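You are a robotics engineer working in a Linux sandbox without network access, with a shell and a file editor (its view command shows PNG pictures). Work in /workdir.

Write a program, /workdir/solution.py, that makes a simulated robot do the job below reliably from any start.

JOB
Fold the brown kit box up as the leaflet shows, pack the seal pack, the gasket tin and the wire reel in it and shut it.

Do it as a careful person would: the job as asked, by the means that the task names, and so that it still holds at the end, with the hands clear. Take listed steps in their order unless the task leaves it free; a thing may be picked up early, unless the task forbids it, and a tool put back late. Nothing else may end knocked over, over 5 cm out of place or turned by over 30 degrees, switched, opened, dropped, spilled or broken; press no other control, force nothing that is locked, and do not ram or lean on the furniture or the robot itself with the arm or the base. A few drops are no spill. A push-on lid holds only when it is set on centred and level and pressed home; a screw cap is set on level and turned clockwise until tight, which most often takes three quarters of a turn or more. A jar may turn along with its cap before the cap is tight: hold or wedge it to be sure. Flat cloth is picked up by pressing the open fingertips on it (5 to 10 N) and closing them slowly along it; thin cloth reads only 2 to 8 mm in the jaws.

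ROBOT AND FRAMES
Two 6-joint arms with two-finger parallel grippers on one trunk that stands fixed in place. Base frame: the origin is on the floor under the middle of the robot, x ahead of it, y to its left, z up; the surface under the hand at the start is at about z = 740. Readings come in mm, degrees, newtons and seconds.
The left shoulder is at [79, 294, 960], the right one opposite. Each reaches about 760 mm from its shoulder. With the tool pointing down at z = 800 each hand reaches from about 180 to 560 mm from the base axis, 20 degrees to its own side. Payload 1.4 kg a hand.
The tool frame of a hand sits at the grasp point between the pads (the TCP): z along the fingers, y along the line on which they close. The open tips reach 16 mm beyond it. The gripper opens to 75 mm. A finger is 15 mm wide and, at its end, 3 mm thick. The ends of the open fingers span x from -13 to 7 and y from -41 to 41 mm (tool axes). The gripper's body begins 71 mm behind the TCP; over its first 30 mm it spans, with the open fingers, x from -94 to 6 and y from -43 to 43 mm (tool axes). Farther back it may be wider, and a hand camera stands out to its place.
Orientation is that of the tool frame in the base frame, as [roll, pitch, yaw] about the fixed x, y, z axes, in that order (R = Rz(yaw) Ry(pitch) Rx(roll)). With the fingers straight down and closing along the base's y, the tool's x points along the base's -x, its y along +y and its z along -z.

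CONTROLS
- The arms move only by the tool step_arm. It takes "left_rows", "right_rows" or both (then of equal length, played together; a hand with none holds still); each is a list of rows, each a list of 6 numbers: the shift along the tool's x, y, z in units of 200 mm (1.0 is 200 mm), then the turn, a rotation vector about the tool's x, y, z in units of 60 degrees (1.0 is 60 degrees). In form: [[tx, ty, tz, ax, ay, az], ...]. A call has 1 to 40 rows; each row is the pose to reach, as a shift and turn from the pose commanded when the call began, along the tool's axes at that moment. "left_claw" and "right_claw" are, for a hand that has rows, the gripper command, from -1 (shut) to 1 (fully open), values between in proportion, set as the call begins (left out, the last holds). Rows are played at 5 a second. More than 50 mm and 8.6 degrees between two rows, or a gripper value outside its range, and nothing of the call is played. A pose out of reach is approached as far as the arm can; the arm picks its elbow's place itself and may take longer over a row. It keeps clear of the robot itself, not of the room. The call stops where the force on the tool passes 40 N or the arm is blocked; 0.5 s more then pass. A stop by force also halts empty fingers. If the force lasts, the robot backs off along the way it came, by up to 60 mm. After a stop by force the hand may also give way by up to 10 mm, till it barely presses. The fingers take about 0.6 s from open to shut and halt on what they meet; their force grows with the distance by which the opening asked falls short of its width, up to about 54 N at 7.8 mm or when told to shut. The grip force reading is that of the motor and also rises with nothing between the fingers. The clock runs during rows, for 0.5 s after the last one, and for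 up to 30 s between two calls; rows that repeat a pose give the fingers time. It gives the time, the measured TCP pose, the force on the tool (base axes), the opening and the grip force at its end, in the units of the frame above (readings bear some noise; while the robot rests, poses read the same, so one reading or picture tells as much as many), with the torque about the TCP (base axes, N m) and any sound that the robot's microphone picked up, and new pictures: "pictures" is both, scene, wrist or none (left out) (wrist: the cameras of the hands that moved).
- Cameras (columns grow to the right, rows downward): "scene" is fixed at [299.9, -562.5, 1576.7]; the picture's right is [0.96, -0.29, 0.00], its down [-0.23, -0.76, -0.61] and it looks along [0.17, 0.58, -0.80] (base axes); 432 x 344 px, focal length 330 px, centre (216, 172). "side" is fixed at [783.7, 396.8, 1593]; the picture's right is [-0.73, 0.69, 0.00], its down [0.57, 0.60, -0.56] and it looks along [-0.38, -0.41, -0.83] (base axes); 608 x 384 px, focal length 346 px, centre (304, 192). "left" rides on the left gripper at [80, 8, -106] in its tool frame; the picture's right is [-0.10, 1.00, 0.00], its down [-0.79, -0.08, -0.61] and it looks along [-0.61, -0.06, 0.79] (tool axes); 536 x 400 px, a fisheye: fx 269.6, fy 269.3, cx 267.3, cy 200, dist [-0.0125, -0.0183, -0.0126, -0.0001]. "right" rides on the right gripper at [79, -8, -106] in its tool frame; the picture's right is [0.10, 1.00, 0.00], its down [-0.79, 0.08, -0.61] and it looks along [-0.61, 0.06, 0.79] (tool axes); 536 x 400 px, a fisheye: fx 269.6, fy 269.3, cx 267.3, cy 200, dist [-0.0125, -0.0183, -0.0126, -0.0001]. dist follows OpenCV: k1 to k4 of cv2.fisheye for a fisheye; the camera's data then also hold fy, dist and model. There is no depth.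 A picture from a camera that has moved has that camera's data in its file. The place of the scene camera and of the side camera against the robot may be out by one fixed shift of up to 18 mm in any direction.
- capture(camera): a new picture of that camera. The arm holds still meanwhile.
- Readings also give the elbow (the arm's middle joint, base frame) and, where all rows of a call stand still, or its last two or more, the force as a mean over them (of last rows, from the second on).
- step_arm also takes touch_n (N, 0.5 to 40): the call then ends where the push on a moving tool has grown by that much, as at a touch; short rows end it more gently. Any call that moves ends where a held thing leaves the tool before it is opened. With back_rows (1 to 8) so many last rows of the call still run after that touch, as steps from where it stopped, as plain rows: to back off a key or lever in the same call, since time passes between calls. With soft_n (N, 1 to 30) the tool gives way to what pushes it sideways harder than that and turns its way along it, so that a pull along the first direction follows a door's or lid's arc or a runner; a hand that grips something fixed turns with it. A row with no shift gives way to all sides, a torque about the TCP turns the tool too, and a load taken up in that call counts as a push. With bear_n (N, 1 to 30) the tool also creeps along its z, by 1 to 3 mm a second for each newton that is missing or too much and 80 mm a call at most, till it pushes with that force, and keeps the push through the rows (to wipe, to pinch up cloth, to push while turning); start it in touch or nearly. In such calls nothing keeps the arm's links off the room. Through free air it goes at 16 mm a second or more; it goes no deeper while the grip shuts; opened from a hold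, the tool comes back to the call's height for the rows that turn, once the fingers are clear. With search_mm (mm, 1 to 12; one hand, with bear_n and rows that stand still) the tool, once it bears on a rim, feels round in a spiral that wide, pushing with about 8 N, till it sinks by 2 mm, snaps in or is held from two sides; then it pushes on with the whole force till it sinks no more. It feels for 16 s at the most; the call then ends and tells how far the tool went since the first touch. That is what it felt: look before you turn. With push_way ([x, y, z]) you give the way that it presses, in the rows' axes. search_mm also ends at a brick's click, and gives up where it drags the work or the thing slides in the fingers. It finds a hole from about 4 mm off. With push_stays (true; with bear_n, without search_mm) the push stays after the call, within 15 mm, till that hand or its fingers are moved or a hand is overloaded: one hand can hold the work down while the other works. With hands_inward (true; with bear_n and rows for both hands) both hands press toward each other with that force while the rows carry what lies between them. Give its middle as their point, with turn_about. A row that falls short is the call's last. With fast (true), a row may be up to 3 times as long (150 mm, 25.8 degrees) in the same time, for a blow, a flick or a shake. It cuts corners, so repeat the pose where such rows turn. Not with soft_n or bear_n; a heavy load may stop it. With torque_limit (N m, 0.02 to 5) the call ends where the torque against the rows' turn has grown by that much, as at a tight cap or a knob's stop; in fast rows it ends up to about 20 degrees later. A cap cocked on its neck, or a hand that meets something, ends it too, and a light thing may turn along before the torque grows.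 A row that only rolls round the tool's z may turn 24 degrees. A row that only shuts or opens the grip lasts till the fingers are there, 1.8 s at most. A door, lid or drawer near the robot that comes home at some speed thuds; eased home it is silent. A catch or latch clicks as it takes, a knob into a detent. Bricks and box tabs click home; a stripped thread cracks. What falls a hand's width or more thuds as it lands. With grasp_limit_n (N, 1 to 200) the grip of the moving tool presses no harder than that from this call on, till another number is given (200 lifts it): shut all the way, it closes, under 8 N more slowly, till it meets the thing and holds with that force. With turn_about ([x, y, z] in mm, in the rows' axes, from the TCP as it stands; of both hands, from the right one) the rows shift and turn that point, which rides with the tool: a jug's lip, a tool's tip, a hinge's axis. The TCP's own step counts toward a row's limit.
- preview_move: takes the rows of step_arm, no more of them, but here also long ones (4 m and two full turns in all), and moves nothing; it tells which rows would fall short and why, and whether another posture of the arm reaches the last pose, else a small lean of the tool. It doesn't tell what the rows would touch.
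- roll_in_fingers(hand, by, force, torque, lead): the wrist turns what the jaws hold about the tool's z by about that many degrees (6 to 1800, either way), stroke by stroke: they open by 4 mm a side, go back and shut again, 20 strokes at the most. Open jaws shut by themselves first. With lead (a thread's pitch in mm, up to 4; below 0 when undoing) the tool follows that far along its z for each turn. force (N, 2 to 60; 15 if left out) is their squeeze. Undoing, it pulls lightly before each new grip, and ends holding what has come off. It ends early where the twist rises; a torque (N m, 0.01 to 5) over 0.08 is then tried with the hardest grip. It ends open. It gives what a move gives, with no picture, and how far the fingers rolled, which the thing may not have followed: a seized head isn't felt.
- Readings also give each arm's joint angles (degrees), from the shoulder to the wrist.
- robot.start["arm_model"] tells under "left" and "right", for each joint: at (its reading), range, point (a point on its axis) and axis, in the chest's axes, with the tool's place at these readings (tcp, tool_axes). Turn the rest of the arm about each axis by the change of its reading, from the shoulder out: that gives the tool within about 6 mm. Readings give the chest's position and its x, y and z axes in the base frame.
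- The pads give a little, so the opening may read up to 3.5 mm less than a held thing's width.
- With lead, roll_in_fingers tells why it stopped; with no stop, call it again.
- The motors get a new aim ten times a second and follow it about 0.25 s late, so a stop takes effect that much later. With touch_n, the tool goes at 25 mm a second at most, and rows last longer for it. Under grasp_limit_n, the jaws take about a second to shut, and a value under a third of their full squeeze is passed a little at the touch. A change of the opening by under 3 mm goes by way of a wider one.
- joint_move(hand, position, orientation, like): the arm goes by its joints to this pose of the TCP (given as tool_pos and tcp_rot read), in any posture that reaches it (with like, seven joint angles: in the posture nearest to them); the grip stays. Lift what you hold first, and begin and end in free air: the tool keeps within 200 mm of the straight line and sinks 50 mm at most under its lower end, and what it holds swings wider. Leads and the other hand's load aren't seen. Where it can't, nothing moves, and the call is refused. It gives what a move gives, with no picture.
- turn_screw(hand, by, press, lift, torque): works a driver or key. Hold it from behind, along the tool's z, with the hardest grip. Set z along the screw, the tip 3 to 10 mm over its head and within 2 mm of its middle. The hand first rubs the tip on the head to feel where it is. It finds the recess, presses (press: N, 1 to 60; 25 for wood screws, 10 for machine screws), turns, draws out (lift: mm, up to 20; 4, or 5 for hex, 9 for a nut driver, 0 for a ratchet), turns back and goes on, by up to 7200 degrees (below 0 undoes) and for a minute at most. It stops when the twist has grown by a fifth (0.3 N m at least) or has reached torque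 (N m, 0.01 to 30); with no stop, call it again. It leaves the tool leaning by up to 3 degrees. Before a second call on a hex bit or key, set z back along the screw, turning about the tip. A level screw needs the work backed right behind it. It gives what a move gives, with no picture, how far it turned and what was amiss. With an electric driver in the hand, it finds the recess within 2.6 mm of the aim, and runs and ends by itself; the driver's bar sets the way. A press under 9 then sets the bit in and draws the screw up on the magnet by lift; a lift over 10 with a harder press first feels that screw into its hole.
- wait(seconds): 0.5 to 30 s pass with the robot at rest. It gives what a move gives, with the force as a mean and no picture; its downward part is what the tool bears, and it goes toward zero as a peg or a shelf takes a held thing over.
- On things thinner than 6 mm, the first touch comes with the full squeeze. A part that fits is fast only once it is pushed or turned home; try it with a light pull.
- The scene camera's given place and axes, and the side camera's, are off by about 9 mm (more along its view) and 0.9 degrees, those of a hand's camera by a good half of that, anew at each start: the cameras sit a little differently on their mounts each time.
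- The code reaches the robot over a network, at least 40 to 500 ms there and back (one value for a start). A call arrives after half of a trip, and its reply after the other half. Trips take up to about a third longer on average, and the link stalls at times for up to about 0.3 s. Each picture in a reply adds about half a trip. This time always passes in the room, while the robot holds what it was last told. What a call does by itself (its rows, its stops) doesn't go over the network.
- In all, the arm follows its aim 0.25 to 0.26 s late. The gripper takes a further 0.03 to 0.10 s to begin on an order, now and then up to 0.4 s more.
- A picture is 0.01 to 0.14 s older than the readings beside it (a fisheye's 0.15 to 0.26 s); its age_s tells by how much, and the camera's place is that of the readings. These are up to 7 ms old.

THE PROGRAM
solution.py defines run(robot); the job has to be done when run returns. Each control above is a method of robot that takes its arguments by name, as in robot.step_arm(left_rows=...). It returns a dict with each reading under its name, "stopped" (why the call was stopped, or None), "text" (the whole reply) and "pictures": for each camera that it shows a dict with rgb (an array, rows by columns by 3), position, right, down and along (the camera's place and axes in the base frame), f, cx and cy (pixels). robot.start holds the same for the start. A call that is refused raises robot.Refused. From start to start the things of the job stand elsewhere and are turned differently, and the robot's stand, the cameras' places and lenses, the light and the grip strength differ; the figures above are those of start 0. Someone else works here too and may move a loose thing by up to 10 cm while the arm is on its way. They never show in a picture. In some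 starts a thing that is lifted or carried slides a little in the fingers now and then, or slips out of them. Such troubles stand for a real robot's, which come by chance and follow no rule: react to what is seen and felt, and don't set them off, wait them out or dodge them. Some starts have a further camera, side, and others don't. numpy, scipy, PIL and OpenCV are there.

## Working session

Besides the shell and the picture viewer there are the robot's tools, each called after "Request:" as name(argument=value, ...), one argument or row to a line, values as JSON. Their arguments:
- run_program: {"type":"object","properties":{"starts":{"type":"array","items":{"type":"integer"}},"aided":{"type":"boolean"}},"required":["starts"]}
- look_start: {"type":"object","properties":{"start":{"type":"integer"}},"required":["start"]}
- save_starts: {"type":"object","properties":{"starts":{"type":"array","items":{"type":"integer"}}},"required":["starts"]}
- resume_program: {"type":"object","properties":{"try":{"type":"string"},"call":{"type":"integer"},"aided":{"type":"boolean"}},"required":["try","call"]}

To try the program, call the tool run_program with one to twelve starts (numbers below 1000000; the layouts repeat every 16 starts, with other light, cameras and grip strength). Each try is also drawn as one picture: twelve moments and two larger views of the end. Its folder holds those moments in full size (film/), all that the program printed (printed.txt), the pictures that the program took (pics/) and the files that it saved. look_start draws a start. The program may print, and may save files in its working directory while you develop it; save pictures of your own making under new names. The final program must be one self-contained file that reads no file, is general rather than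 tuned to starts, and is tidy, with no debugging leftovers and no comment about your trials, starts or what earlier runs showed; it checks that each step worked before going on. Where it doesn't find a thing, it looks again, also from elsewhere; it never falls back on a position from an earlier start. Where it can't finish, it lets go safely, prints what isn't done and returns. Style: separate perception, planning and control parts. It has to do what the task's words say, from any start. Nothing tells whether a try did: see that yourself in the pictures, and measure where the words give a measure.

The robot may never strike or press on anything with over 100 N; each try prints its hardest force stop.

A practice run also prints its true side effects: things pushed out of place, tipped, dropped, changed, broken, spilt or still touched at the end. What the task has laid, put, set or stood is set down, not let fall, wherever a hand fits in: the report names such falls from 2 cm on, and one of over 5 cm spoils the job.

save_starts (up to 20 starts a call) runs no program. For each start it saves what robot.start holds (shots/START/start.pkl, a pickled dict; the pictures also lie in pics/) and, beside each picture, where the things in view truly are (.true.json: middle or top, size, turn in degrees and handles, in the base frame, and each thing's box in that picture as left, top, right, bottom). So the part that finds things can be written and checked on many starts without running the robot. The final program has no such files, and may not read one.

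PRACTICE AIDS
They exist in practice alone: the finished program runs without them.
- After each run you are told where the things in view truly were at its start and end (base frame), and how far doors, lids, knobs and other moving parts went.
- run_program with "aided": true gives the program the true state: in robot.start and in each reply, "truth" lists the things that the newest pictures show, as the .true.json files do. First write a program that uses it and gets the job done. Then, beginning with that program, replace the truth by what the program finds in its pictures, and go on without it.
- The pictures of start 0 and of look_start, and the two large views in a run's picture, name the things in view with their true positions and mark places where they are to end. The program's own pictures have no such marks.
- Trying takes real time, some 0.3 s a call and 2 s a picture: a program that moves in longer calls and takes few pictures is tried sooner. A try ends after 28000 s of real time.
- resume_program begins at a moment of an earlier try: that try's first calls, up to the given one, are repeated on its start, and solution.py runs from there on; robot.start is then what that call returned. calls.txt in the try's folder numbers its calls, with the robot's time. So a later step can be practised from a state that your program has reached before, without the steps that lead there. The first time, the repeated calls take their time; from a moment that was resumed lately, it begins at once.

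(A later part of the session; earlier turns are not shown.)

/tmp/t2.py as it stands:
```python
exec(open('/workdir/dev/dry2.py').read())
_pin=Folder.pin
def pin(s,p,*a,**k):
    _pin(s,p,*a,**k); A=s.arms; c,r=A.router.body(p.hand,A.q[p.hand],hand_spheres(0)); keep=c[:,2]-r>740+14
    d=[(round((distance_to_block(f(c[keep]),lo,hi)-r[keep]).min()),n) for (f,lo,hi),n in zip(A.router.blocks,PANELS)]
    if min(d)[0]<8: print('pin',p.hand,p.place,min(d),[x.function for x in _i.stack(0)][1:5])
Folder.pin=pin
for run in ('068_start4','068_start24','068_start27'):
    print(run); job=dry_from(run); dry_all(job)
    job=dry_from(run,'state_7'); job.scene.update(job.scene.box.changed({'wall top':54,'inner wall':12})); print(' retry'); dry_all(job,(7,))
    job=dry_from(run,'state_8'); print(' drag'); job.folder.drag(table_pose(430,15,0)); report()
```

```bash
cd /workdir; cat src/75_packer.py src/80_job.py; cat dev/rig.py dev/e_full.py dev/ed.py dev/mk.py
```

```text
# ---------------------------------------------------------------- control: moving the items

class Packer:
    """Picks items up and sets them down."""

    SQUEEZE = 20

    def __init__(self, arms, scene):
        self.arms, self.scene = arms, scene

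    def move(self, item, targets, height):
        """Carries an item at this height to one of some places."""
        arms, scene = self.arms, self.scene
        hand = hand_for(scene.places[item])
        handling = Handling(arms.router, scene.table, hand, item)
        grasp = self.approach(item, handling)
        target = handling.setting(targets, grasp, item.width + 12)
        source = scene.places[item] @ grasp
        try:
            arms.follow({hand: [source.shifted(30 * Z), source]}, step=12, hold=2)
            arms.follow({hand: [source]}, {hand: 0}, hold=5, grasp_limit_n=self.SQUEEZE)
            self.check_hold(hand, item)
            arms.loads[hand] = load_spheres(item, grasp)
            arms.follow({hand: [source.shifted(height * Z)]}, step=15)
            self.check_hold(hand, item)
            arms.travel({hand: (target @ grasp).shifted(height * Z)})
            self.check_hold(hand, item)
            arms.follow({hand: [(target @ grasp).shifted(15 * Z)]}, step=15, hold=1)
            arms.follow({hand: [Push(target @ grasp, -1.5 * Z)]}, step=6, hold=1)
            scene.places[item] = target
        finally:
            self.let_go(hand, item)

    def approach(self, item, handling):
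        """Brings the open hand over an item and sees that it is still there. Gives the grasp."""
        arms, scene, hand = self.arms, self.scene, handling.hand
        opening = min(75, item.width + 24)
        for _ in range(3):
            guess = scene.places[item]
            scene.update(but=item)
            grasp = handling.grasp(guess, opening)
            arms.travel({hand: (guess @ grasp).shifted(60 * Z), other_hand(hand): None}, {hand: opening}, hold=2)
            place, match = find_item([scene.eyes.look(hand)], item, guess.p[:2], (130, 130))
            if match < 0.4:
                break
            scene.places[item] = place
            if np.less(place.gap(guess), (10, 15)).all():
                return grasp
        raise Mishap("the item is not there")

    def check_hold(self, hand, item):
        if self.arms.opening(hand) < item.height - 5:
            raise Mishap("the item is not in the hand")

    def let_go(self, hand, item):
        """Opens the hand and lifts it; an item that it still holds in the air is first lowered until it rests."""
        arms = self.arms
        here = arms.tool(hand)
        if arms.opening(hand) > item.height - 5 and len(arms.loads[hand]) and here(TIP)[2] > TABLE_Z + 15:
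            with suppress(Mishap):
                arms.follow({hand: [here.shifted((TABLE_Z + 4 - here(TIP)[2]) * Z)]}, step=5, touch_n=4)
            here = arms.tool(hand)
        arms.loads[hand] = np.zeros((0, 4))
        arms.follow({hand: [here]}, {hand: min(75, max(arms.opening(hand), item.width) + 12)}, hold=3, grasp_limit_n=200)
        arms.follow({hand: [backed_off(here, 25), backed_off(here, 25).shifted(50 * Z)]}, step=15)
        self.scene.update()


# ---------------------------------------------------------------- control: the job

class Job:
    """The steps of the job in their order. Each is checked by eye, and tried again if it has not worked."""

    def __init__(self, robot):
        self.arms = Arms(robot)
        self.scene = Scene(self.arms)
        self.folder, self.packer = Folder(self.arms, self.scene), Packer(self.arms, self.scene)

    def steps(self):
        return [("find the blank and the items", self.scene.survey), ("make room", self.make_room),
                ("lay the blank ready", self.lay_ready), ("crease the sides", self.crease_sides),
                ("raise the sides", self.raise_sides), ("fold the ears in", self.fold_ears),
                ("raise the front wall", self.raise_front), ("lock the inner wall", self.lock_front),
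                ("raise the back wall", self.raise_back), ("fold the wings", self.fold_wings),
                ("fold the flap", self.fold_flap), ("pack the items", self.pack), ("shut the lid", self.shut)]

    def attempt(self, done, move, expected, attempt=0):
        """Makes a move, which should give the expected angles, and looks at the result."""
        try:
            move(attempt)
        except Mishap:
            self.arms.let_go()
        self.scene.inspect(expected, done)

    def improve(self, done, move, expected, tries):
        """Repeats a move until the box is seen to be done, and tells whether it is."""
        for attempt in range(tries):
            if not done(self.scene.box):
                self.attempt(done, move, expected, attempt)
        return done(self.scene.box)

    def achieve(self, done, move, expected, tries=3):
        if not self.improve(done, move, expected, tries):
            raise Failed(f"it did not work in {tries} tries")

    def handle(self, item, done, targets, height):
        """Moves an item until it has been set down and is seen to lie well."""
        set_down = True
        for _ in range(5):
            if set_down and done(self.scene.places[item]):
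                return
            set_down = False
            with suppress(Mishap):
                self.packer.move(item, targets(), height)
                set_down = True
            self.scene.locate(item)
        if not done(self.scene.places[item]):
            raise Failed(f"the {item.name} could not be moved")

    def make_room(self):
        scene = self.scene
        needed = needed_room(scene.box, work_place(scene.table))
        for item in ITEMS:
            def spots():
                found = parking_spots(item, scene.places, scene.table, needed)
                if not found:
                    raise Failed(f"there is no room for the {item.name}")
                return [Pose(spot, turn(Z, yaw) @ scene.places[item].R) for spot in found[:12:4] for yaw in (0, 40, -40, 90, -90)]
            self.handle(item, lambda place: needed.distance(place.p) > radius_of(item) - 4, spots, 35)

    def drag_to(self, goal):
        def there(box, leeway=1):
            return np.less(np.abs((box["x"] - goal.p[0], box["y"] - goal.p[1], box["yaw"])), leeway * vec(6, 15, 3)).all()
        self.improve(there, lambda attempt: self.folder.drag(goal), {}, 3)
        if not there(self.scene.box, 2.5):
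            raise Failed("the blank does not slide to its place")

    def recentre(self):
        """Drags the box back if it has strayed from where both hands can work on it."""
        box, x = self.scene.box, max(work_place(self.scene.table).p[0], 418)
        if not 409 < box["x"] < x + 30 or abs(box["y"] - 15) > 45 or abs(box["yaw"]) > 7:
            self.drag_to(table_pose(x, 15, 0))

    def lay_ready(self):
        self.drag_to(work_place(self.scene.table))
        self.scene.calibrate()

    def crease_sides(self):
        self.achieve(lambda box: flap_height(box) > 14, self.folder.lift_lid, {"back wall": 0, "lid": 11, "flap": 2}, 6)
        self.achieve(lambda box: min(box[side(NEAR)], box[side(FAR)]) > 13, self.folder.crease_sides,
                     {side(NEAR): 22, side(FAR): 22, "lid": 11, "flap": 17, "y": self.scene.box["y"] + 15})

    def raise_sides(self):
        for s in (FAR, NEAR):
            self.achieve(lambda box: box[side(s)] > 75, partial(self.folder.raise_side, s), {side(s): 82})
        self.recentre()

    def fold_ears(self):
        for t, least, rest in ((FRONT, 72, 85), (BACK, 84, 91)):
            for s in (FAR, NEAR):
                self.achieve(lambda box: box[ear(s, t)] > least, partial(self.folder.fold_ear, s, t), {ear(s, t): rest, side(s): 84})

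    def raise_front(self):
        self.achieve(lambda box: box["front wall"] > 4, self.folder.crease_front, {"front wall": 10})
        self.achieve(lambda box: box["front wall"] > 35, self.folder.raise_front, {"front wall": 52, "wall top": 34, "inner wall": 14})

    def lock_front(self):
        scene, folder = self.scene, self.folder
        locked = {"front wall": 90, "wall top": 80, "inner wall": 99, ear(NEAR, FRONT): 90, ear(FAR, FRONT): 90}
        if not self.improve(lambda box: folder.tabs_home(), folder.lock_front, {**locked, side(NEAR): 89, side(FAR): 89}, 5):
            if scene.box["front wall"] < 83 or scene.box["wall top"] + scene.box["inner wall"] < 155:
                raise Failed("the inner wall does not stay in")
            print("The tabs of the inner wall were not heard to click home.")
        scene.fixed = tuple(locked)
        scene.update(scene.box.changed(locked))
        self.recentre()

    def raise_back(self):
        self.achieve(lambda box: box["back wall"] + box["lid"] > 40, self.folder.raise_back, {"back wall": 29, "lid": 23, "flap": -2})

    def attitude(self):
        return {name: self.scene.box[name] for name in ("back wall", "lid")}

    def fold_wings(self):
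        for s, rest in ((NEAR, 86), (FAR, 80)):
            self.achieve(lambda box: box[wing(s)] > 70, partial(self.folder.fold_wing, s), {wing(s): rest, **self.attitude()})
        self.attempt(None, partial(self.folder.fold_wing, FAR), {wing(FAR): 86, **self.attitude()})
        for s in (FAR, NEAR):
            self.improve(lambda box: box[wing(s)] > 82, partial(self.folder.fold_wing, s), {wing(s): 86, **self.attitude()}, 2)

    def fold_flap(self):
        self.achieve(lambda box: box["flap"] > 40, self.folder.fold_flap, {"back wall": 6, "lid": 22, "flap": 52})

    def pack(self):
        scene = self.scene
        for item in ITEMS:
            def spots():
                yaws = range(0, 360, 20 if is_round(item) else 180)
                return [scene.box.pose @ Pose((*SPOTS[item], CARD), turn(Z, yaw)) for yaw in yaws]
            self.handle(item, lambda place: is_packed(item, place, scene.box), spots, 72)
        scene.inspect(self.attitude())

    def shut(self):
        self.achieve(lambda box: box["back wall"] + box["lid"] > 166 and box["flap"] > 30, self.folder.shut,
                     {"back wall": 88, "lid": 94, "flap": 85}, 4)


def run(robot):
    job = Job(robot)
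    steps = job.steps()
    try:
        while steps:
            steps[0][1]()
            del steps[0]
    except (Failed, Mishap, robot.Refused) as trouble:
        print(f"Not done: {', '.join(name for name, _ in steps)} ({trouble}).")
        job.arms.let_go()
    with suppress(Mishap, robot.Refused):
        job.arms.travel(dict.fromkeys(HANDS), dict.fromkeys(HANDS, 75))


import pickle, time, base64, io, sys, zlib
np.set_printoptions(precision=1, suppress=True, linewidth=170)
TN={'right side':'near side','left side':'far side','right front ear':'near front ear','left front ear':'far front ear','right back ear':'near back ear','left back ear':'far back ear','front wall':'front wall','wall top':'wall top','inner wall':'inner wall','back wall':'back wall','lid':'lid','lid flap':'flap','right lid wing':'near wing','left lid wing':'far wing'}
AB=dict(zip(TN.values(),'nS fS nFE fFE nBE fBE FW WT IW BW LID FL nW fW'.split()))
def say(*a,**k):
    if DEV[0]:
        with open('dev.txt','a') as f: print(*a,file=f,**k)
    else: print(*a,**k)
DEV=[False]
class _P(pickle.Pickler):
    def persistent_id(s,o):
        if isinstance(o,Proxy): return 'ROBOT'
        return o.__name__ if isinstance(o,(type,type(vec))) and globals().get(o.__name__) is o and o.__module__==Pose.__module__ else None
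class _U(pickle.Unpickler):
    def persistent_load(s,p): return s.robot if p=='ROBOT' else globals()[p]
def dumps(o): b=io.BytesIO(); _P(b).dump(o); return b.getvalue()
def loads(b,robot=None): u=_U(io.BytesIO(b)); u.robot=robot; return u.load()
Item.__module__=Shot.__module__=Sighting.__module__=Pose.__module__
class Proxy:
    """counts calls, keeps truth, prints odd reply lines"""
    def __init__(s,robot,calls=0): s.robot=robot; s.start=robot.start; s.Refused=robot.Refused; s.calls=calls; s.truth={}; s.clock=0; s.note(robot.start)
    def note(s,rep):
        s.clock=rep.get('clock',s.clock)
        for t in rep.get('truth') or []: s.truth[t['name']]=dict(t,call=s.calls)
    def __getattr__(s,control):
        def call(**kw):
            rep=getattr(s.robot,control)(**kw); s.calls+=1; s.note(rep)
            if control!='capture':
                extra=[l[:110] for l in rep['text'].split('\n') if not l.startswith(('left_','right_','chest','clock','left joints','right joints','stops so far','hardest press'))]
                if extra: say('  #',s.calls,extra)
            return rep
        return call
    def box(s,since=0):
        b=s.truth.get('brown kit box')
        if not b: return {}
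        v=dict(x=b['centre'][0],y=b['centre'][1],yaw=b['yaw']%360-180)
        v.update({n:s.truth['brown kit box '+k]['now'] for k,n in TN.items() if s.truth.get('brown kit box '+k,{'call':-1})['call']>=since})
        return v
LOG=[]
_shoot=Eyes.shoot
def shoot(s,hand):
    shot=_shoot(s,hand); r=s.arms.robot
    LOG.append(dict(call=r.calls,shot=shot,truth=dict(r.truth),box=r.box(),pose=s.arms.kinematics[hand].camera_pose(shot.posture),white=s.white[hand],tint=s.card_tint[hand],tool=s.arms.tool(hand))); return shot
Eyes.shoot=shoot
_cal=calibrate
def calibrate(k,g):
    r=_cal(k,g); say('calib',[len(x) for x in g],'misfit %.2f'%r[2]); return r
def dump(): open('log.pkl','wb').write(dumps(LOG))
def xyy(b): return vec(b['x'],b['y'],b['yaw'])

INS=[]; FITS=[]
_ins=Scene.inspect; _fit=Fit.__init__
def fit_init(s,*a,**k): _fit(s,*a,**k); FITS.append(s)
Fit.__init__=fit_init
def inspect(s,expected=None,done=None):
    r=s.arms.robot; n=len(LOG); before=s.box; c=r.calls; FITS.clear()
    try: _ins(s,expected,done)
    finally:
        T=r.box(c); q=[f.quality for f in FITS if f.box is s.box]
        INS.append(dict(shots=list(range(n,len(LOG))),before=before,expected=expected or {},fixed=s.fixed,box=s.box,truth=r.box()))
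        show=[k for k in Box.NAMES[3:] if k in (expected or {}) or k in T and abs(T[k]-s.box[k])>3.5]
        say(f'[{r.calls}] t{r.clock:.0f} n{len(LOG)-n} q%.2f'%(q[0] if q else -max(f.quality for f in FITS)),'at %.0f,%.0f,%.1f'%tuple(xyy(s.box)),
            'err %.1f,%.1f,%.1f'%tuple(xyy(s.box)-xyy(r.box())) if T else '',' '.join(f"{AB[k]}={s.box[k]:.0f}/{T.get(k,np.nan):.0f}" for k in show))
Scene.inspect=inspect
_loc=Scene.locate
def locate(s,item):
    n=len(LOG); c=_loc(s,item); t=s.arms.robot.truth.get(item.name)
    say(f'[{s.arms.robot.calls}] n{len(LOG)-n}',item.name,s.places[item].p[:2],'true',t and vec(*t['centre'])); return c
Scene.locate=locate
_mi=Mishap.__init__
def mi(s,*a):
    _mi(s,*a); f=sys._getframe(1); ch=[]
    while f and len(ch)<4: ch.append(f'{f.f_code.co_name}:{f.f_lineno}'); f=f.f_back
    say('  MISHAP',a,ch)
Mishap.__init__=mi
def dump(): open('log.pkl','wb').write(dumps(LOG)); open('ins.pkl','wb').write(dumps(INS))
def dev_run(robot,last=99,hook=None):
    import traceback
    DEV[0]=True; r=Proxy(robot); k=0; t0=time.time()
    if 'STATE' in globals():
        job,k,r.calls,r.truth=loads(STATE,r)
        for o,d in DEFAULTS(job):
            for n,v in d.items(): vars(o).setdefault(n,v)
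    else: job=Job(r)
    try:
        JOB[:]=job,k
        if hook: hook(job)
        for k,(name,step) in list(enumerate(job.steps()))[k:last+1]:
            JOB[:]=job,k; save(f'state_{k}'); say(f'== {k} {name} call {r.calls} real {time.time()-t0:.0f}'); step()
        else: k+=1; JOB[:]=job,k; save(f'state_{k}')
    except Exception as e:
        say(traceback.format_exc()[-900:] if not isinstance(e,Failed) else ('FAILED',e))
    say(f'== end {k} call {r.calls} clock {r.clock:.0f} real {time.time()-t0:.0f}'); print('reached',k); dump()
_anchor=Arms.anchor
def anchor(s,h):
    g=s.read(h).gap(s.commanded[h]); _anchor(s,h); say('  anchor',h,vec(*g),vec(*s.read(h).gap(s.commanded[h])),h in s.adrift)
Arms.anchor=anchor
_travel=Arms.travel
def travel(s,goals,*a,**k):
    _travel(s,goals,*a,**k)
    for h in goals:
        g=s.read(h).gap(s.commanded[h])
        if g[0]>8 or g[1]>4: say('  GAP',s.robot.calls,h,vec(*g))
Arms.travel=travel
TR=[]; DIGITS=[0]
def trace(job,names,cam='scene',split=False):
    A=job.arms; r=A.robot; orig=A.follow; first=[]
    def snap(tag):
        c=r.calls; pic=r.capture(camera=cam)['pictures'][cam]['rgb']; T=r.box(c+1); TR.append(pic); B=job.scene.box.pose.inverse()
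        if not first: first.append(xyy(r.box()))
        say(f'  T{len(TR)-1} [{c}] {tag}',' '.join(f"{AB[n]}{T[n]:.{DIGITS[0]}f}" for n in names if n in T),"d",xyy(r.box())-first[0],'z%.0f'%(r.truth['brown kit box']['centre'][2]-741),
            *([JOB[0].folder.on_lid()[1:].round()] if "lid" in names else []),*[f"{h[0].upper()} {B(A.tool(h)(TIP)).round()} w{A.opening(h):.0f} F{np.round(A.readings[h+'_contact_force'])}" for h in HANDS if B(A.tool(h)(TIP))[2]<160])
        open('trace.pkl','wb').write(dumps(TR))
    def follow(paths,openings=None,step=30,hold=0,**o):
        n=max(len(p) for p in paths.values()); tag=sys._getframe(1).f_code.co_name
        if tag in ('travel','withdraw','pin','unpin'): return orig(paths,openings,step,hold,**o)
        for k in range(n if split and n else 1):
            try: orig({h:p[k:k+1] for h,p in paths.items()} if split else paths,openings,step,hold if not split or k>=n-1 else 0,**o)
            finally: snap(tag)
    A.follow=follow
_ins2=Scene.inspect
def inspect2(s,*a,**k):
    _ins2(s,*a,**k)
    if JOB: save(f'at_{s.arms.robot.calls}')
def save(name):
    A=JOB[0].arms; r=A.robot; f=vars(A).pop('follow',None); open(name+'.pkl','wb').write(dumps((*JOB,r.calls,r.truth)))
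    if f: A.follow=f
Scene.inspect=inspect2; JOB=[]
def DEFAULTS(job): return []
def traced(method,names,cam='scene',split=False,times=1):
    f=getattr(Folder,method); n=[0]
    def g(s,*a):
        n[0]+=1
        if n[0]<=times: trace(JOB[0],names,cam,split)
        try: return f(s,*a)
        finally: vars(s.arms).pop('follow',None)
    setattr(Folder,method,g)
def run(robot):
    traced('lock_front',['front wall','wall top','inner wall','near front ear','near side'],times=2)
    traced('shut',['back wall','lid','flap','near wing','far wing'],times=2)
    dev_run(robot)
def sub(p,a,b,n=1):
    p='/workdir/'+p; s=open(p).read(); assert s.count(a)>=1,(p,a); open(p,'w').write(s.replace(a,b) if n==0 else s.replace(a,b,n))
def between(p,a,b,new):
    p='/workdir/'+p; s=open(p).read(); i=s.index(a); j=s.index(b,i) if b else len(s); open(p,'w').write(s[:i]+new+s[j:])
import sys,glob,base64,zlib
# mk.py [exp.py [state.pkl...]]   (no argument: the final program)
s=''.join(open(f).read() for f in sorted(glob.glob('/workdir/src/*.py')))
if len(sys.argv)>1:
    s+=open('/workdir/dev/rig.py').read()
    if len(sys.argv)>2: s+='\nSTATE=zlib.decompress(base64.b64decode(%r))\n'%base64.b64encode(zlib.compress(open(sys.argv[2],'rb').read()))
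    s+=open(sys.argv[1]).read()
compile(s,'s','exec'); open('/workdir/solution.py','w').write(s)
```

```bash
cd /workdir; cat dev/lib.py; cat dev/dry2.py | head -80; ls /tmp/t2.py; ls runs/070_start29; grep -n "" runs/070_start29/dev.txt | sed -n '/== 7/,/== 8/p' | cut -c1-210
```

```text
import glob
for f in sorted(glob.glob('/workdir/src/*.py'))+['/workdir/dev/rig.py']: exec(compile(open(f).read(),f,'exec'))
def start(i): return pickle.load(open(f'/workdir/shots/{i}/start.pkl','rb'))
KIN={h:Kinematics(start(12),h) for h in HANDS}; BOX=table_pose(430,20,0)
RT=Router(KIN)
def arm(h,T,w,B,q=None):
    k=KIN[h]; P=Push(B@T,B.R@T.force,T.point); q=k.joints_for(P,q); qc=q+k.strain(q,P); sp=hand_spheres(w)
    return q,RT.body(h,q,sp),RT.body(h,qc,sp)
def apart(L,R,B=BOX,wl=0,wr=0):
    a=arm('left',L,wl,B); b=arm('right',R,wr,B); return round(RT.apart(a[1],b[1])),round(RT.apart(a[2],b[2]))
def room(h,T,w,B,ang=None,fingers=False):
    q,b,bc=arm(h,T,w,B); RT.blocks=[]
    if ang is not None: RT.avoid(Box(dict(ang,x=B.p[0],y=B.p[1],yaw=to_rotvec(B.R)[2])),None,{})
    sp=hand_spheres(w); keep=np.r_[(sp[:,2]<-50)|fingers,np.ones(10,bool)]
    stand=(distance_to_block(bc[0],*RT.STAND)-bc[1]).min()
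    return round(RT.room((b[0][keep],b[1][keep]))),round(stand),round((B@T).gap(KIN[h].chain(q)[0])[1])
import json
def truth(i):
    T={}
    for f in glob.glob(f'/workdir/shots/{i}/**/*.true.json',recursive=True):
        d=json.load(open(f)); d=d if isinstance(d,list) else d['things']
        for t in d: T[t['name']]=t
    return T
def show(ims,cols,name='a'):
    from PIL import Image
    ims=[Image.fromarray(np.clip(i if i.ndim==3 else np.dstack([i]*3),0,255).astype(np.uint8)) for i in ims]
    W=max(i.width for i in ims); H=max(i.height for i in ims); M=Image.new('RGB',(W*cols,H*((len(ims)+cols-1)//cols)))
    for k,im in enumerate(ims): M.paste(im,(k%cols*W,k//cols*H))
    M.save(f'/workdir/v/{name}.png')
def log(run): return pickle.load(open(glob.glob(f'/workdir/runs/{run}_*/log.pkl')[0],'rb'))
def draw(cam,box,eye=None,reach=3):
    im=np.clip(cam.rgb,0,255).astype(np.uint8).copy(); c=Contour(cam,box,eye or cam.pose); o=c.offsets(cam,reach)
    for p,a,k in zip(c.pixels,c.contrast!=0,o):
        cv2.circle(im,(int(round(p[0]*4)),int(round(p[1]*4))),4,((0,80,255) if a else (0,200,0)) if abs(k)<1.6 else (255,0,0),-1,cv2.LINE_AA,2)
    return im
def cardim(cam): return np.dstack([(cam.card+1)*127]*2+[np.where(cam.clear>0,(cam.card+1)*127,120)])
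def rd(run,name='log'): return loads(open(f'/workdir/runs/{run}/{name}.pkl','rb').read())
def cam_of(e,eyes=None):
    if eyes: return eyes.develop(e['shot'])
    c=Camera(e['shot'].picture,e['pose'],e['white'],e['tint']); ce,ra=e['shot'].robot; k=np.linalg.norm(ce-c.pose.p,axis=1)>ra+25; c.robot=ce[k],ra[k]; return c
def true_to_mine(run):
    eyes=rd(run,'state_b'); L=rd(run); e,b,m=_cal(eyes.arms.kinematics,eyes.groups); return eyes,L,b.pose@Box(L[-1]['box']).pose.inverse()
def ins_cams(run,cache={}):
    if run not in cache: cache[run]=rd(run),rd(run,'ins')
    L,I=cache[run]; return [(i,[cam_of(L[k]) for k in i['shots']],L[i['shots'][-1]]['call']) for i in I]
exec(open('/workdir/dev/dry.py').read())
def dry_from(run,state='state_3',kin=None):
    j=rd(run,state)[0]; i=int(run.split('start')[1])%16
    job=dry_job(i,0,0); A=job.arms; S=job.scene
    for h in HANDS:
        src=(rd(kin[h],state)[0] if kin else j).arms.kinematics[h]; K=A.kinematics[h]; K.errors,K.mount,K.tool_in_camera=src.errors,src.mount,src.tool_in_camera
    S.table=j.scene.table; S.places=j.scene.places; S.update(j.scene.box); A.clicks=0
    job.folder.press_tabs_=job.folder.press_tabs
    def pt(): job.folder.press_tabs_(); A.clicks=2
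    job.folder.press_tabs=pt
    return job
def dry_all(job,ks=(3,4,5,6,7,8,9,10,12)):
    A=job.arms; S=job.scene; o=A.opening
    for k in ks:
        A.opening=(lambda h: min(o(h),9) if A.w[h]<=40 else o(h)) if k==7 else o
        if k==4: job.drag_to=lambda g: S.update(S.box.changed(dict(x=g.p[0],y=g.p[1],yaw=0)))
        try: job.steps()[k][1]()
        except Failed as e: print('failed',k,e)
    report()
/tmp/t2.py
at_118.pkl
at_143.pkl
at_157.pkl
at_171.pkl
at_185.pkl
at_199.pkl
at_213.pkl
at_233.pkl
at_28.pkl
at_289.pkl
at_351.pkl
at_38.pkl
at_406.pkl
at_420.pkl
at_442.pkl
at_457.pkl
at_472.pkl
at_484.pkl
at_526.pkl
at_552.pkl
at_67.pkl
at_99.pkl
calls.txt
dev.txt
film.png
ins.pkl
printed.txt
solution.py
state_0.pkl
state_1.pkl
state_10.pkl
state_11.pkl
state_12.pkl
state_13.pkl
state_2.pkl
state_3.pkl
state_4.pkl
state_5.pkl
state_6.pkl
state_7.pkl
state_8.pkl
state_9.pkl
trace.pkl
32:== 7 lock the inner wall call 233 real 845
33:  T0 [236] lock_front FW91 WT52 IW78 nFE93 fFE93 nS85 fS85 d [0. 0. 0.] z0 L [32. 71. 33.] w52 F[-1.  0.  8.] R [-16. -32.   1.] w0 F[ 0.  0. 19.]
34:  T1 [238] squeeze FW90 WT67 IW112 nFE90 fFE90 nS88 fS88 d [0. 0. 0.] z0 L [30. 79. 13.] w10 F[4. 1. 3.] R [-16. -32.   1.] w0 F[ 1. -0. 19.]
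35:  T2 [240] squeeze FW90 WT67 IW112 nFE90 fFE90 nS88 fS88 d [0. 0. 0.] z0 L [30. 80. 13.] w9 F[-0.  0. -1.] R [-16. -32.   1.] w0 F[ 1.  0. 19.]
36:  T3 [242] squeeze FW90 WT67 IW113 nFE90 fFE90 nS88 fS88 d [0. 0. 0.] z0 L [30. 79. 13.] w9 F[ 1. -1. -2.] R [-16. -32.   1.] w0 F[ 1.  0. 20.]
37:  T4 [245] press_tabs FW90 WT67 IW113 nFE90 fFE90 nS88 fS88 d [0. 0. 0.] z1 L [31. 79. 13.] w9 F[1. 0. 1.] R [-48.  86.  62.] w0 F[-0. -2.  1.]
38:  T5 [247] press_tabs FW90 WT67 IW113 nFE90 fFE90 nS88 fS88 d [0. 0. 0.] z1 L [30. 79. 12.] w9 F[ 0. -0.  4.] R [-49.  86.  59.] w0 F[-2. -1.  8.]
39:  T6 [249] press_tabs FW90 WT68 IW112 nFE90 fFE90 nS88 fS88 d [0. 0. 0.] z1 L [30. 81. 11.] w9 F[0. 0. 8.] R [-50.  86.  57.] w0 F[-0. -1. 14.]
40:  T7 [251] press_tabs FW90 WT68 IW112 nFE90 fFE90 nS88 fS88 d [0. 0. 0.] z1 L [30. 81.  9.] w9 F[ 1. -1. 11.] R [-50.  86.  55.] w0 F[-1. -1. 15.]
41:  T8 [253] press_tabs FW90 WT68 IW112 nFE90 fFE90 nS88 fS88 d [0. 0. 0.] z1 L [31. 80. 14.] w9 F[ 1. -0. -2.] R [-48.  89.  63.] w0 F[-1. -1. -0.]
42:  T9 [255] press_tabs FW90 WT63 IW110 nFE90 fFE90 nS88 fS88 d [0. 2. 0.] z1 L [31. 79. 14.] w14 F[-0.  0.  0.] R [-48.  89.  63.] w0 F[-0.  0.  1.]
43:  T10 [257] press_tabs FW90 WT63 IW110 nFE90 fFE90 nS88 fS88 d [ 0.  2. -1.] z1 L [31. 80. 14.] w14 F[-1.  0. -0.] R [-48.  89.  60.] w0 F[-1. -3.  9.]
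44:  T11 [259] squeeze FW90 WT64 IW115 nFE90 fFE90 nS88 fS88 d [ 0.  2. -1.] z1 L [32. 81. 14.] w9 F[-0. -1.  0.] R [-48.  89.  59.] w0 F[-1. -3.  9.]
45:  T12 [261] press_tabs FW90 WT64 IW115 nFE90 fFE90 nS88 fS88 d [ 0.  2. -1.] z1 L [31. 81. 12.] w9 F[ 2. -1.  9.] R [-48.  87.  57.] w0 F[-0. -1. 13.]
46:  T13 [263] press_tabs FW90 WT65 IW115 nFE90 fFE90 nS88 fS88 d [ 0.  2. -1.] z1 L [31. 82. 10.] w9 F[ 0. -0. 12.] R [-49.  87.  55.] w0 F[-1. -1. 17.]
47:  T14 [265] press_tabs FW90 WT64 IW115 nFE90 fFE90 nS88 fS88 d [-1.  2. -1.] z1 L [31. 81. 14.] w9 F[-2.  1. -1.] R [-47.  88.  63.] w0 F[-1. -1.  1.]
48:  T15 [267] press_tabs FW90 WT62 IW112 nFE90 fFE90 nS88 fS88 d [-1.  4. -1.] z1 L [31. 81. 14.] w14 F[-1. -1. -1.] R [-47.  88.  63.] w0 F[1. 0. 1.]
49:  T16 [269] press_tabs FW90 WT62 IW111 nFE90 fFE90 nS88 fS88 d [-1.  4. -1.] z1 L [31. 81. 14.] w14 F[-1.  0. -1.] R [-48.  88.  59.] w0 F[-1. -2.  8.]
50:  T17 [271] squeeze FW90 WT63 IW116 nFE90 fFE90 nS88 fS88 d [-1.  4. -1.] z1 L [31. 82. 14.] w8 F[ 2. -1. -0.] R [-48.  88.  59.] w0 F[-2. -3.  9.]
51:  T18 [273] press_tabs FW90 WT64 IW116 nFE90 fFE90 nS88 fS88 d [-1.  4. -1.] z1 L [30. 82. 12.] w8 F[-1. -0.  7.] R [-49.  87.  57.] w0 F[-2. -2. 13.]
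52:  T19 [275] press_tabs FW90 WT64 IW116 nFE90 fFE90 nS88 fS88 d [-1.  4. -1.] z1 L [30. 82. 11.] w8 F[-0.  0. 13.] R [-49.  87.  55.] w0 F[ 0. -1. 16.]
53:  T20 [277] press_tabs FW90 WT64 IW116 nFE90 fFE90 nS88 fS88 d [-1.  3. -1.] z1 L [31. 81. 14.] w8 F[-1. -0. -1.] R [-49.  11.  73.] w0 F[ 2.  1. -1.]
54:  T21 [279] lock_front FW57 WT39 IW69 nFE86 fFE86 nS81 fS81 d [ 0.  5. -1.] z1 L [31. 77. 17.] w70 F[-1.  0. -0.] R [-49.  11.  73.] w0 F[-0.  0.  0.]
55:  T22 [281] lock_front FW53 WT39 IW69 nFE86 fFE86 nS81 fS81 d [-1.  4. -1.] z1 L [30. 80. 77.] w70 F[-1.  0. -0.] R [-49.  11.  73.] w0 F[ 1.  1. -0.]
56:[289] t693 n4 q0.71 at 410,29,-0.9 err -17.5,2.7,0.1 FW=52/53 WT=4/39 IW=104/69 nS=80/81 nFE=62/86 fS=81/81 fFE=87/86
57:  T23 [292] lock_front FW82 WT35 IW65 nFE93 fFE88 nS81 fS81 d [0. 0. 0.] z0 L [34. 69. 61.] w75 F[0. 4. 1.] R [-18. -33.   1.] w0 F[-0.  0. 21.]
58:  T24 [294] lock_front FW91 WT29 IW88 nFE93 fFE93 nS82 fS82 d [0. 0. 0.] z0 L [33. 62. 37.] w46 F[0. 1. 5.] R [-18. -33.   1.] w0 F[ 0.  1. 20.]
59:  T25 [296] free_ears FW88 WT34 IW94 nFE89 fFE89 nS84 fS84 d [0. 0. 0.] z0 L [31. 67. 24.] w46 F[ 3. -1.  1.] R [-18. -33.   1.] w0 F[ 1.  0. 19.]
60:  T26 [298] free_ears FW86 WT31 IW93 nFE89 fFE89 nS84 fS84 d [0. 0. 0.] z0 L [29. 65. 22.] w47 F[-1.  0.  3.] R [-18. -33.   1.] w0 F[ 0.  0. 20.]
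61:  T27 [300] squeeze FW90 WT59 IW120 nFE90 fFE90 nS88 fS88 d [0. 0. 0.] z0 L [29. 84.  8.] w9 F[-4.  2.  0.] R [-18. -33.   1.] w0 F[ 1. -0. 20.]
62:  T28 [302] squeeze FW90 WT59 IW120 nFE90 fFE90 nS88 fS88 d [0. 0. 0.] z0 L [30. 83.  8.] w9 F[-0.  0. -2.] R [-18. -33.   1.] w0 F[ 1.  0. 21.]
63:  T29 [304] squeeze FW90 WT59 IW120 nFE90 fFE90 nS88 fS88 d [0. 0. 0.] z0 L [29. 82.  9.] w9 F[-0. -0. -3.] R [-18. -33.   1.] w0 F[ 0. -1. 20.]
64:  T30 [307] press_tabs FW90 WT60 IW120 nFE90 fFE90 nS88 fS88 d [0. 0. 0.] z1 L [30. 82.  9.] w9 F[-0.  0. -1.] R [-48.  87.  63.] w0 F[-0. -1.  1.]
65:  T31 [309] press_tabs FW90 WT60 IW119 nFE90 fFE90 nS88 fS88 d [0. 0. 0.] z0 L [29. 82.  8.] w9 F[ 1. -1.  2.] R [-49.  87.  60.] w0 F[-1. -2. 10.]
66:  T32 [311] press_tabs FW90 WT60 IW119 nFE90 fFE90 nS88 fS88 d [0. 0. 0.] z1 L [29. 82.  6.] w9 F[1. 1. 6.] R [-50.  86.  57.] w0 F[ 0. -1. 12.]
67:  T33 [313] press_tabs FW90 WT61 IW118 nFE90 fFE90 nS88 fS88 d [0. 0. 0.] z1 L [29. 83.  5.] w9 F[ 1. -1.  9.] R [-50.  86.  56.] w0 F[-1. -2. 15.]
68:  T34 [315] press_tabs FW90 WT62 IW118 nFE90 fFE90 nS88 fS88 d [ 1.  0. -1.] z1 L [30. 82.  9.] w9 F[-0.  1. -0.] R [-48.  87.  64.] w0 F[-1.  0.  0.]
69:  T35 [317] press_tabs FW90 WT59 IW114 nFE90 fFE90 nS88 fS88 d [ 1.  2. -1.] z1 L [30. 82. 11.] w14 F[-1.  0. -1.] R [-48.  87.  64.] w0 F[-0.  0. -1.]
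70:  T36 [319] press_tabs FW90 WT60 IW114 nFE90 fFE90 nS88 fS88 d [ 1.  2. -1.] z1 L [30. 82. 11.] w14 F[-0.  0. -1.] R [-47.  87.  60.] w0 F[ 0. -2.  8.]
71:  T37 [321] squeeze FW90 WT62 IW118 nFE90 fFE90 nS88 fS88 d [ 0.  2. -1.] z1 L [30. 83. 11.] w9 F[ 2. -1.  0.] R [-47.  86.  60.] w0 F[ 0. -1.  8.]
72:  T38 [323] press_tabs FW90 WT62 IW117 nFE90 fFE90 nS88 fS88 d [ 0.  2. -1.] z1 L [30. 83.  9.] w9 F[2. 0. 7.] R [-49.  87.  57.] w0 F[-1. -2. 14.]
73:  T39 [325] press_tabs FW90 WT62 IW117 nFE90 fFE90 nS88 fS88 d [ 0.  2. -1.] z1 L [29. 84.  7.] w9 F[ 1. -1. 12.] R [-49.  86.  56.] w0 F[-2. -2. 16.]
74:  T40 [327] press_tabs FW90 WT62 IW117 nFE90 fFE90 nS88 fS88 d [ 0.  2. -1.] z1 L [30. 82. 11.] w9 F[-0.  1. -1.] R [-47.  87.  63.] w0 F[ 0. -0. -0.]
75:  T41 [329] press_tabs FW90 WT60 IW114 nFE90 fFE90 nS88 fS88 d [ 0.  3. -1.] z1 L [30. 82. 11.] w14 F[-3.  1. -0.] R [-47.  87.  63.] w0 F[-1.  1.  2.]
76:  T42 [331] press_tabs FW90 WT60 IW113 nFE90 fFE90 nS88 fS88 d [ 0.  3. -1.] z1 L [30. 82. 12.] w14 F[ 0.  0. -1.] R [-47.  87.  60.] w0 F[-2. -3.  9.]
77:  T43 [333] squeeze FW90 WT62 IW118 nFE90 fFE90 nS88 fS88 d [ 0.  3. -1.] z1 L [31. 84. 12.] w9 F[ 1.  1. -0.] R [-47.  87.  60.] w0 F[-2. -2.  9.]
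78:  T44 [335] press_tabs FW90 WT62 IW118 nFE90 fFE90 nS88 fS88 d [ 0.  3. -1.] z1 L [30. 84.  9.] w9 F[-0.  1.  7.] R [-48.  86.  57.] w0 F[-1.  0. 12.]
79:  T45 [337] press_tabs FW90 WT62 IW118 nFE90 fFE90 nS88 fS88 d [ 0.  3. -1.] z1 L [30. 85.  8.] w9 F[ 1. -1. 13.] R [-48.  86.  56.] w0 F[ 0. -1. 15.]
80:  T46 [339] press_tabs FW90 WT61 IW118 nFE90 fFE90 nS88 fS88 d [ 0.  2. -1.] z2 L [30. 83. 13.] w9 F[-1.  0.  1.] R [-49.  10.  69.] w0 F[-2. -0.  2.]
81:  T47 [341] lock_front FW57 WT38 IW71 nFE86 fFE86 nS81 fS81 d [ 0.  4. -1.] z1 L [32. 80. 16.] w70 F[-0.  1. -0.] R [-49.  11.  69.] w0 F[1. 0. 0.]
82:  T48 [343] lock_front FW53 WT38 IW71 nFE86 fFE86 nS81 fS81 d [ 0.  3. -1.] z1 L [33. 80. 76.] w70 F[ 0.  0. -0.] R [-49.  11.  69.] w0 F[ 1. -1. -1.]
83:[351] t804 n4 q0.75 at 411,35,-2.2 err -17.2,2.5,-0.2 FW=53/53 WT=-2/38 IW=110/71 nS=80/81 nFE=59/86 fS=81/81 fFE=86/86
84:  T49 [354] lock_front FW75 WT36 IW67 nFE90 fFE86 nS81 fS81 d [0. 0. 0.] z0 L [31. 67. 58.] w75 F[ 1.  2. -0.] R [-17. -31.   1.] w0 F[ 0. -0. 20.]
85:  T50 [356] lock_front FW87 WT42 IW87 nFE89 fFE89 nS85 fS85 d [ 0. -1.  0.] z0 L [27. 62. 18.] w46 F[-1. -1.  2.] R [-17. -31.   1.] w0 F[ 1.  1. 20.]
86:  T51 [358] squeeze FW91 WT58 IW121 nFE90 fFE90 nS88 fS88 d [ 0. -1.  0.] z0 L [28. 79. 11.] w10 F[ 1. -1.  1.] R [-17. -31.   1.] w0 F[-0. -0. 19.]
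87:  T52 [360] squeeze FW90 WT59 IW120 nFE90 fFE90 nS88 fS88 d [ 0. -1.  0.] z0 L [28. 79. 11.] w8 F[-2.  0. -0.] R [-17. -31.   1.] w0 F[-0.  1. 21.]
88:  T53 [362] squeeze FW90 WT59 IW120 nFE90 fFE90 nS88 fS88 d [ 0. -1.  0.] z0 L [28. 79. 12.] w8 F[ 1. -1. -1.] R [-17. -31.   1.] w0 F[ 0.  0. 21.]
89:  T54 [365] press_tabs FW90 WT59 IW120 nFE90 fFE90 nS88 fS88 d [ 0.  0. -1.] z1 L [28. 79. 12.] w8 F[ 1.  0. -1.] R [-49.  88.  64.] w0 F[-1. -1.  3.]
90:  T55 [367] press_tabs FW90 WT60 IW120 nFE90 fFE90 nS88 fS88 d [ 0.  0. -1.] z1 L [28. 80. 11.] w8 F[-0.  1.  2.] R [-49.  87.  60.] w0 F[-1. -1.  8.]
91:  T56 [369] press_tabs FW90 WT60 IW119 nFE90 fFE90 nS88 fS88 d [ 0.  0. -1.] z1 L [28. 80.  9.] w8 F[ 2. -0.  8.] R [-50.  87.  58.] w0 F[ 0. -0. 13.]
92:  T57 [371] press_tabs FW90 WT61 IW119 nFE90 fFE90 nS88 fS88 d [ 0.  0. -1.] z1 L [28. 81.  8.] w8 F[-1. -1. 11.] R [-52.  87.  56.] w0 F[-0. -1. 16.]
93:  T58 [373] press_tabs FW90 WT61 IW119 nFE90 fFE90 nS88 fS88 d [ 2.  0. -1.] z2 L [29. 78. 13.] w8 F[-2.  1.  1.] R [-47.  88.  65.] w0 F[ 0. -1.  2.]
94:  T59 [375] press_tabs FW90 WT59 IW115 nFE90 fFE90 nS88 fS88 d [ 2.  2. -1.] z1 L [29. 79. 13.] w14 F[-1.  0. -1.] R [-47.  88.  65.] w0 F[-0. -0.  0.]
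95:  T60 [377] press_tabs FW90 WT59 IW114 nFE90 fFE90 nS88 fS88 d [ 2.  2. -1.] z1 L [30. 79. 13.] w14 F[-1.  1. -2.] R [-48.  88.  61.] w0 F[-2. -2.  9.]
96:  T61 [379] squeeze FW90 WT62 IW118 nFE90 fFE90 nS88 fS88 d [ 1.  1. -1.] z1 L [30. 80. 13.] w9 F[ 0. -0. -1.] R [-48.  88.  60.] w0 F[-1. -2.  9.]
97:  T62 [381] press_tabs FW90 WT64 IW115 nFE90 fFE90 nS88 fS88 d [ 1.  1. -1.] z1 L [29. 81. 11.] w9 F[ 0. -0.  6.] R [-49.  87.  57.] w0 F[-2. -2. 13.]
98:  T63 [383] press_tabs FW90 WT77 IW103 nFE90 fFE90 nS89 fS89 d [ 1.  1. -1.] z1 L [29. 81.  8.] w9 F[ 2. -1. 10.] R [-50.  86.  55.] w0 F[-1. -1. 14.]
99:  T64 [385] press_tabs FW90 WT79 IW102 nFE90 fFE90 nS89 fS89 d [ 1.  1. -1.] z1 L [30. 79. 11.] w9 F[-1.  1. -0.] R [-45.  88.  63.] w0 F[ 0. -1.  0.]
100:  T65 [387] press_tabs FW90 WT75 IW103 nFE90 fFE90 nS89 fS89 d [ 1.  2. -1.] z0 L [30. 80. 12.] w14 F[-1. -0. -1.] R [-46.  89.  64.] w0 F[-1. -1.  1.]
101:  T66 [389] press_tabs FW90 WT76 IW103 nFE90 fFE90 nS89 fS89 d [ 1.  2. -1.] z1 L [30. 79. 12.] w14 F[0. 0. 0.] R [-48.  89.  59.] w0 F[-1. -3.  8.]
102:  T67 [391] squeeze FW90 WT76 IW105 nFE90 fFE90 nS89 fS89 d [ 1.  2. -1.] z1 L [30. 81. 12.] w9 F[-0.  0. -0.] R [-48.  89.  59.] w0 F[ 0. -1.  8.]
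103:  T68 [393] press_tabs FW90 WT76 IW104 nFE90 fFE90 nS89 fS89 d [ 1.  2. -1.] z1 L [29. 80.  9.] w9 F[1. 0. 8.] R [-48.  88.  56.] w0 F[-1. -1. 13.]
104:  # 395 ['heard: click, click']
105:  T69 [395] press_tabs FW90 WT80 IW100 nFE90 fFE90 nS89 fS89 d [ 1.  2. -1.] z1 L [29. 81.  8.] w9 F[ 1. -1. 12.] R [-49.  87.  55.] w0 F[-2. -2. 16.]
106:  T70 [397] press_tabs FW90 WT80 IW100 nFE90 fFE90 nS89 fS89 d [ 1.  1. -1.] z1 L [29. 79. 12.] w9 F[ 0. -1. -0.] R [-49.  12.  72.] w0 F[ 1.  1. -0.]
107:  T71 [399] lock_front FW90 WT79 IW100 nFE90 fFE90 nS89 fS89 d [ 1.  1. -1.] z0 L [29. 79. 14.] w70 F[ 0.  0. -1.] R [-49.  11.  72.] w0 F[ 1.  0. -0.]
108:  T72 [401] lock_front FW90 WT79 IW100 nFE90 fFE90 nS89 fS89 d [ 1.  1. -1.] z0 L [30. 78. 76.] w70 F[-0.  0. -1.] R [-49.  11.  72.] w0 F[-0. -0. -1.]
109:[406] t899 n2 q0.81 at 412,37,-3.2 err -17.1,2.7,-0.2 FW=88/90 WT=74/79 IW=101/100 nS=88/89 nFE=84/90 fS=89/89 fFE=84/90
110:== 8 raise the back wall call 406 real 1383
```

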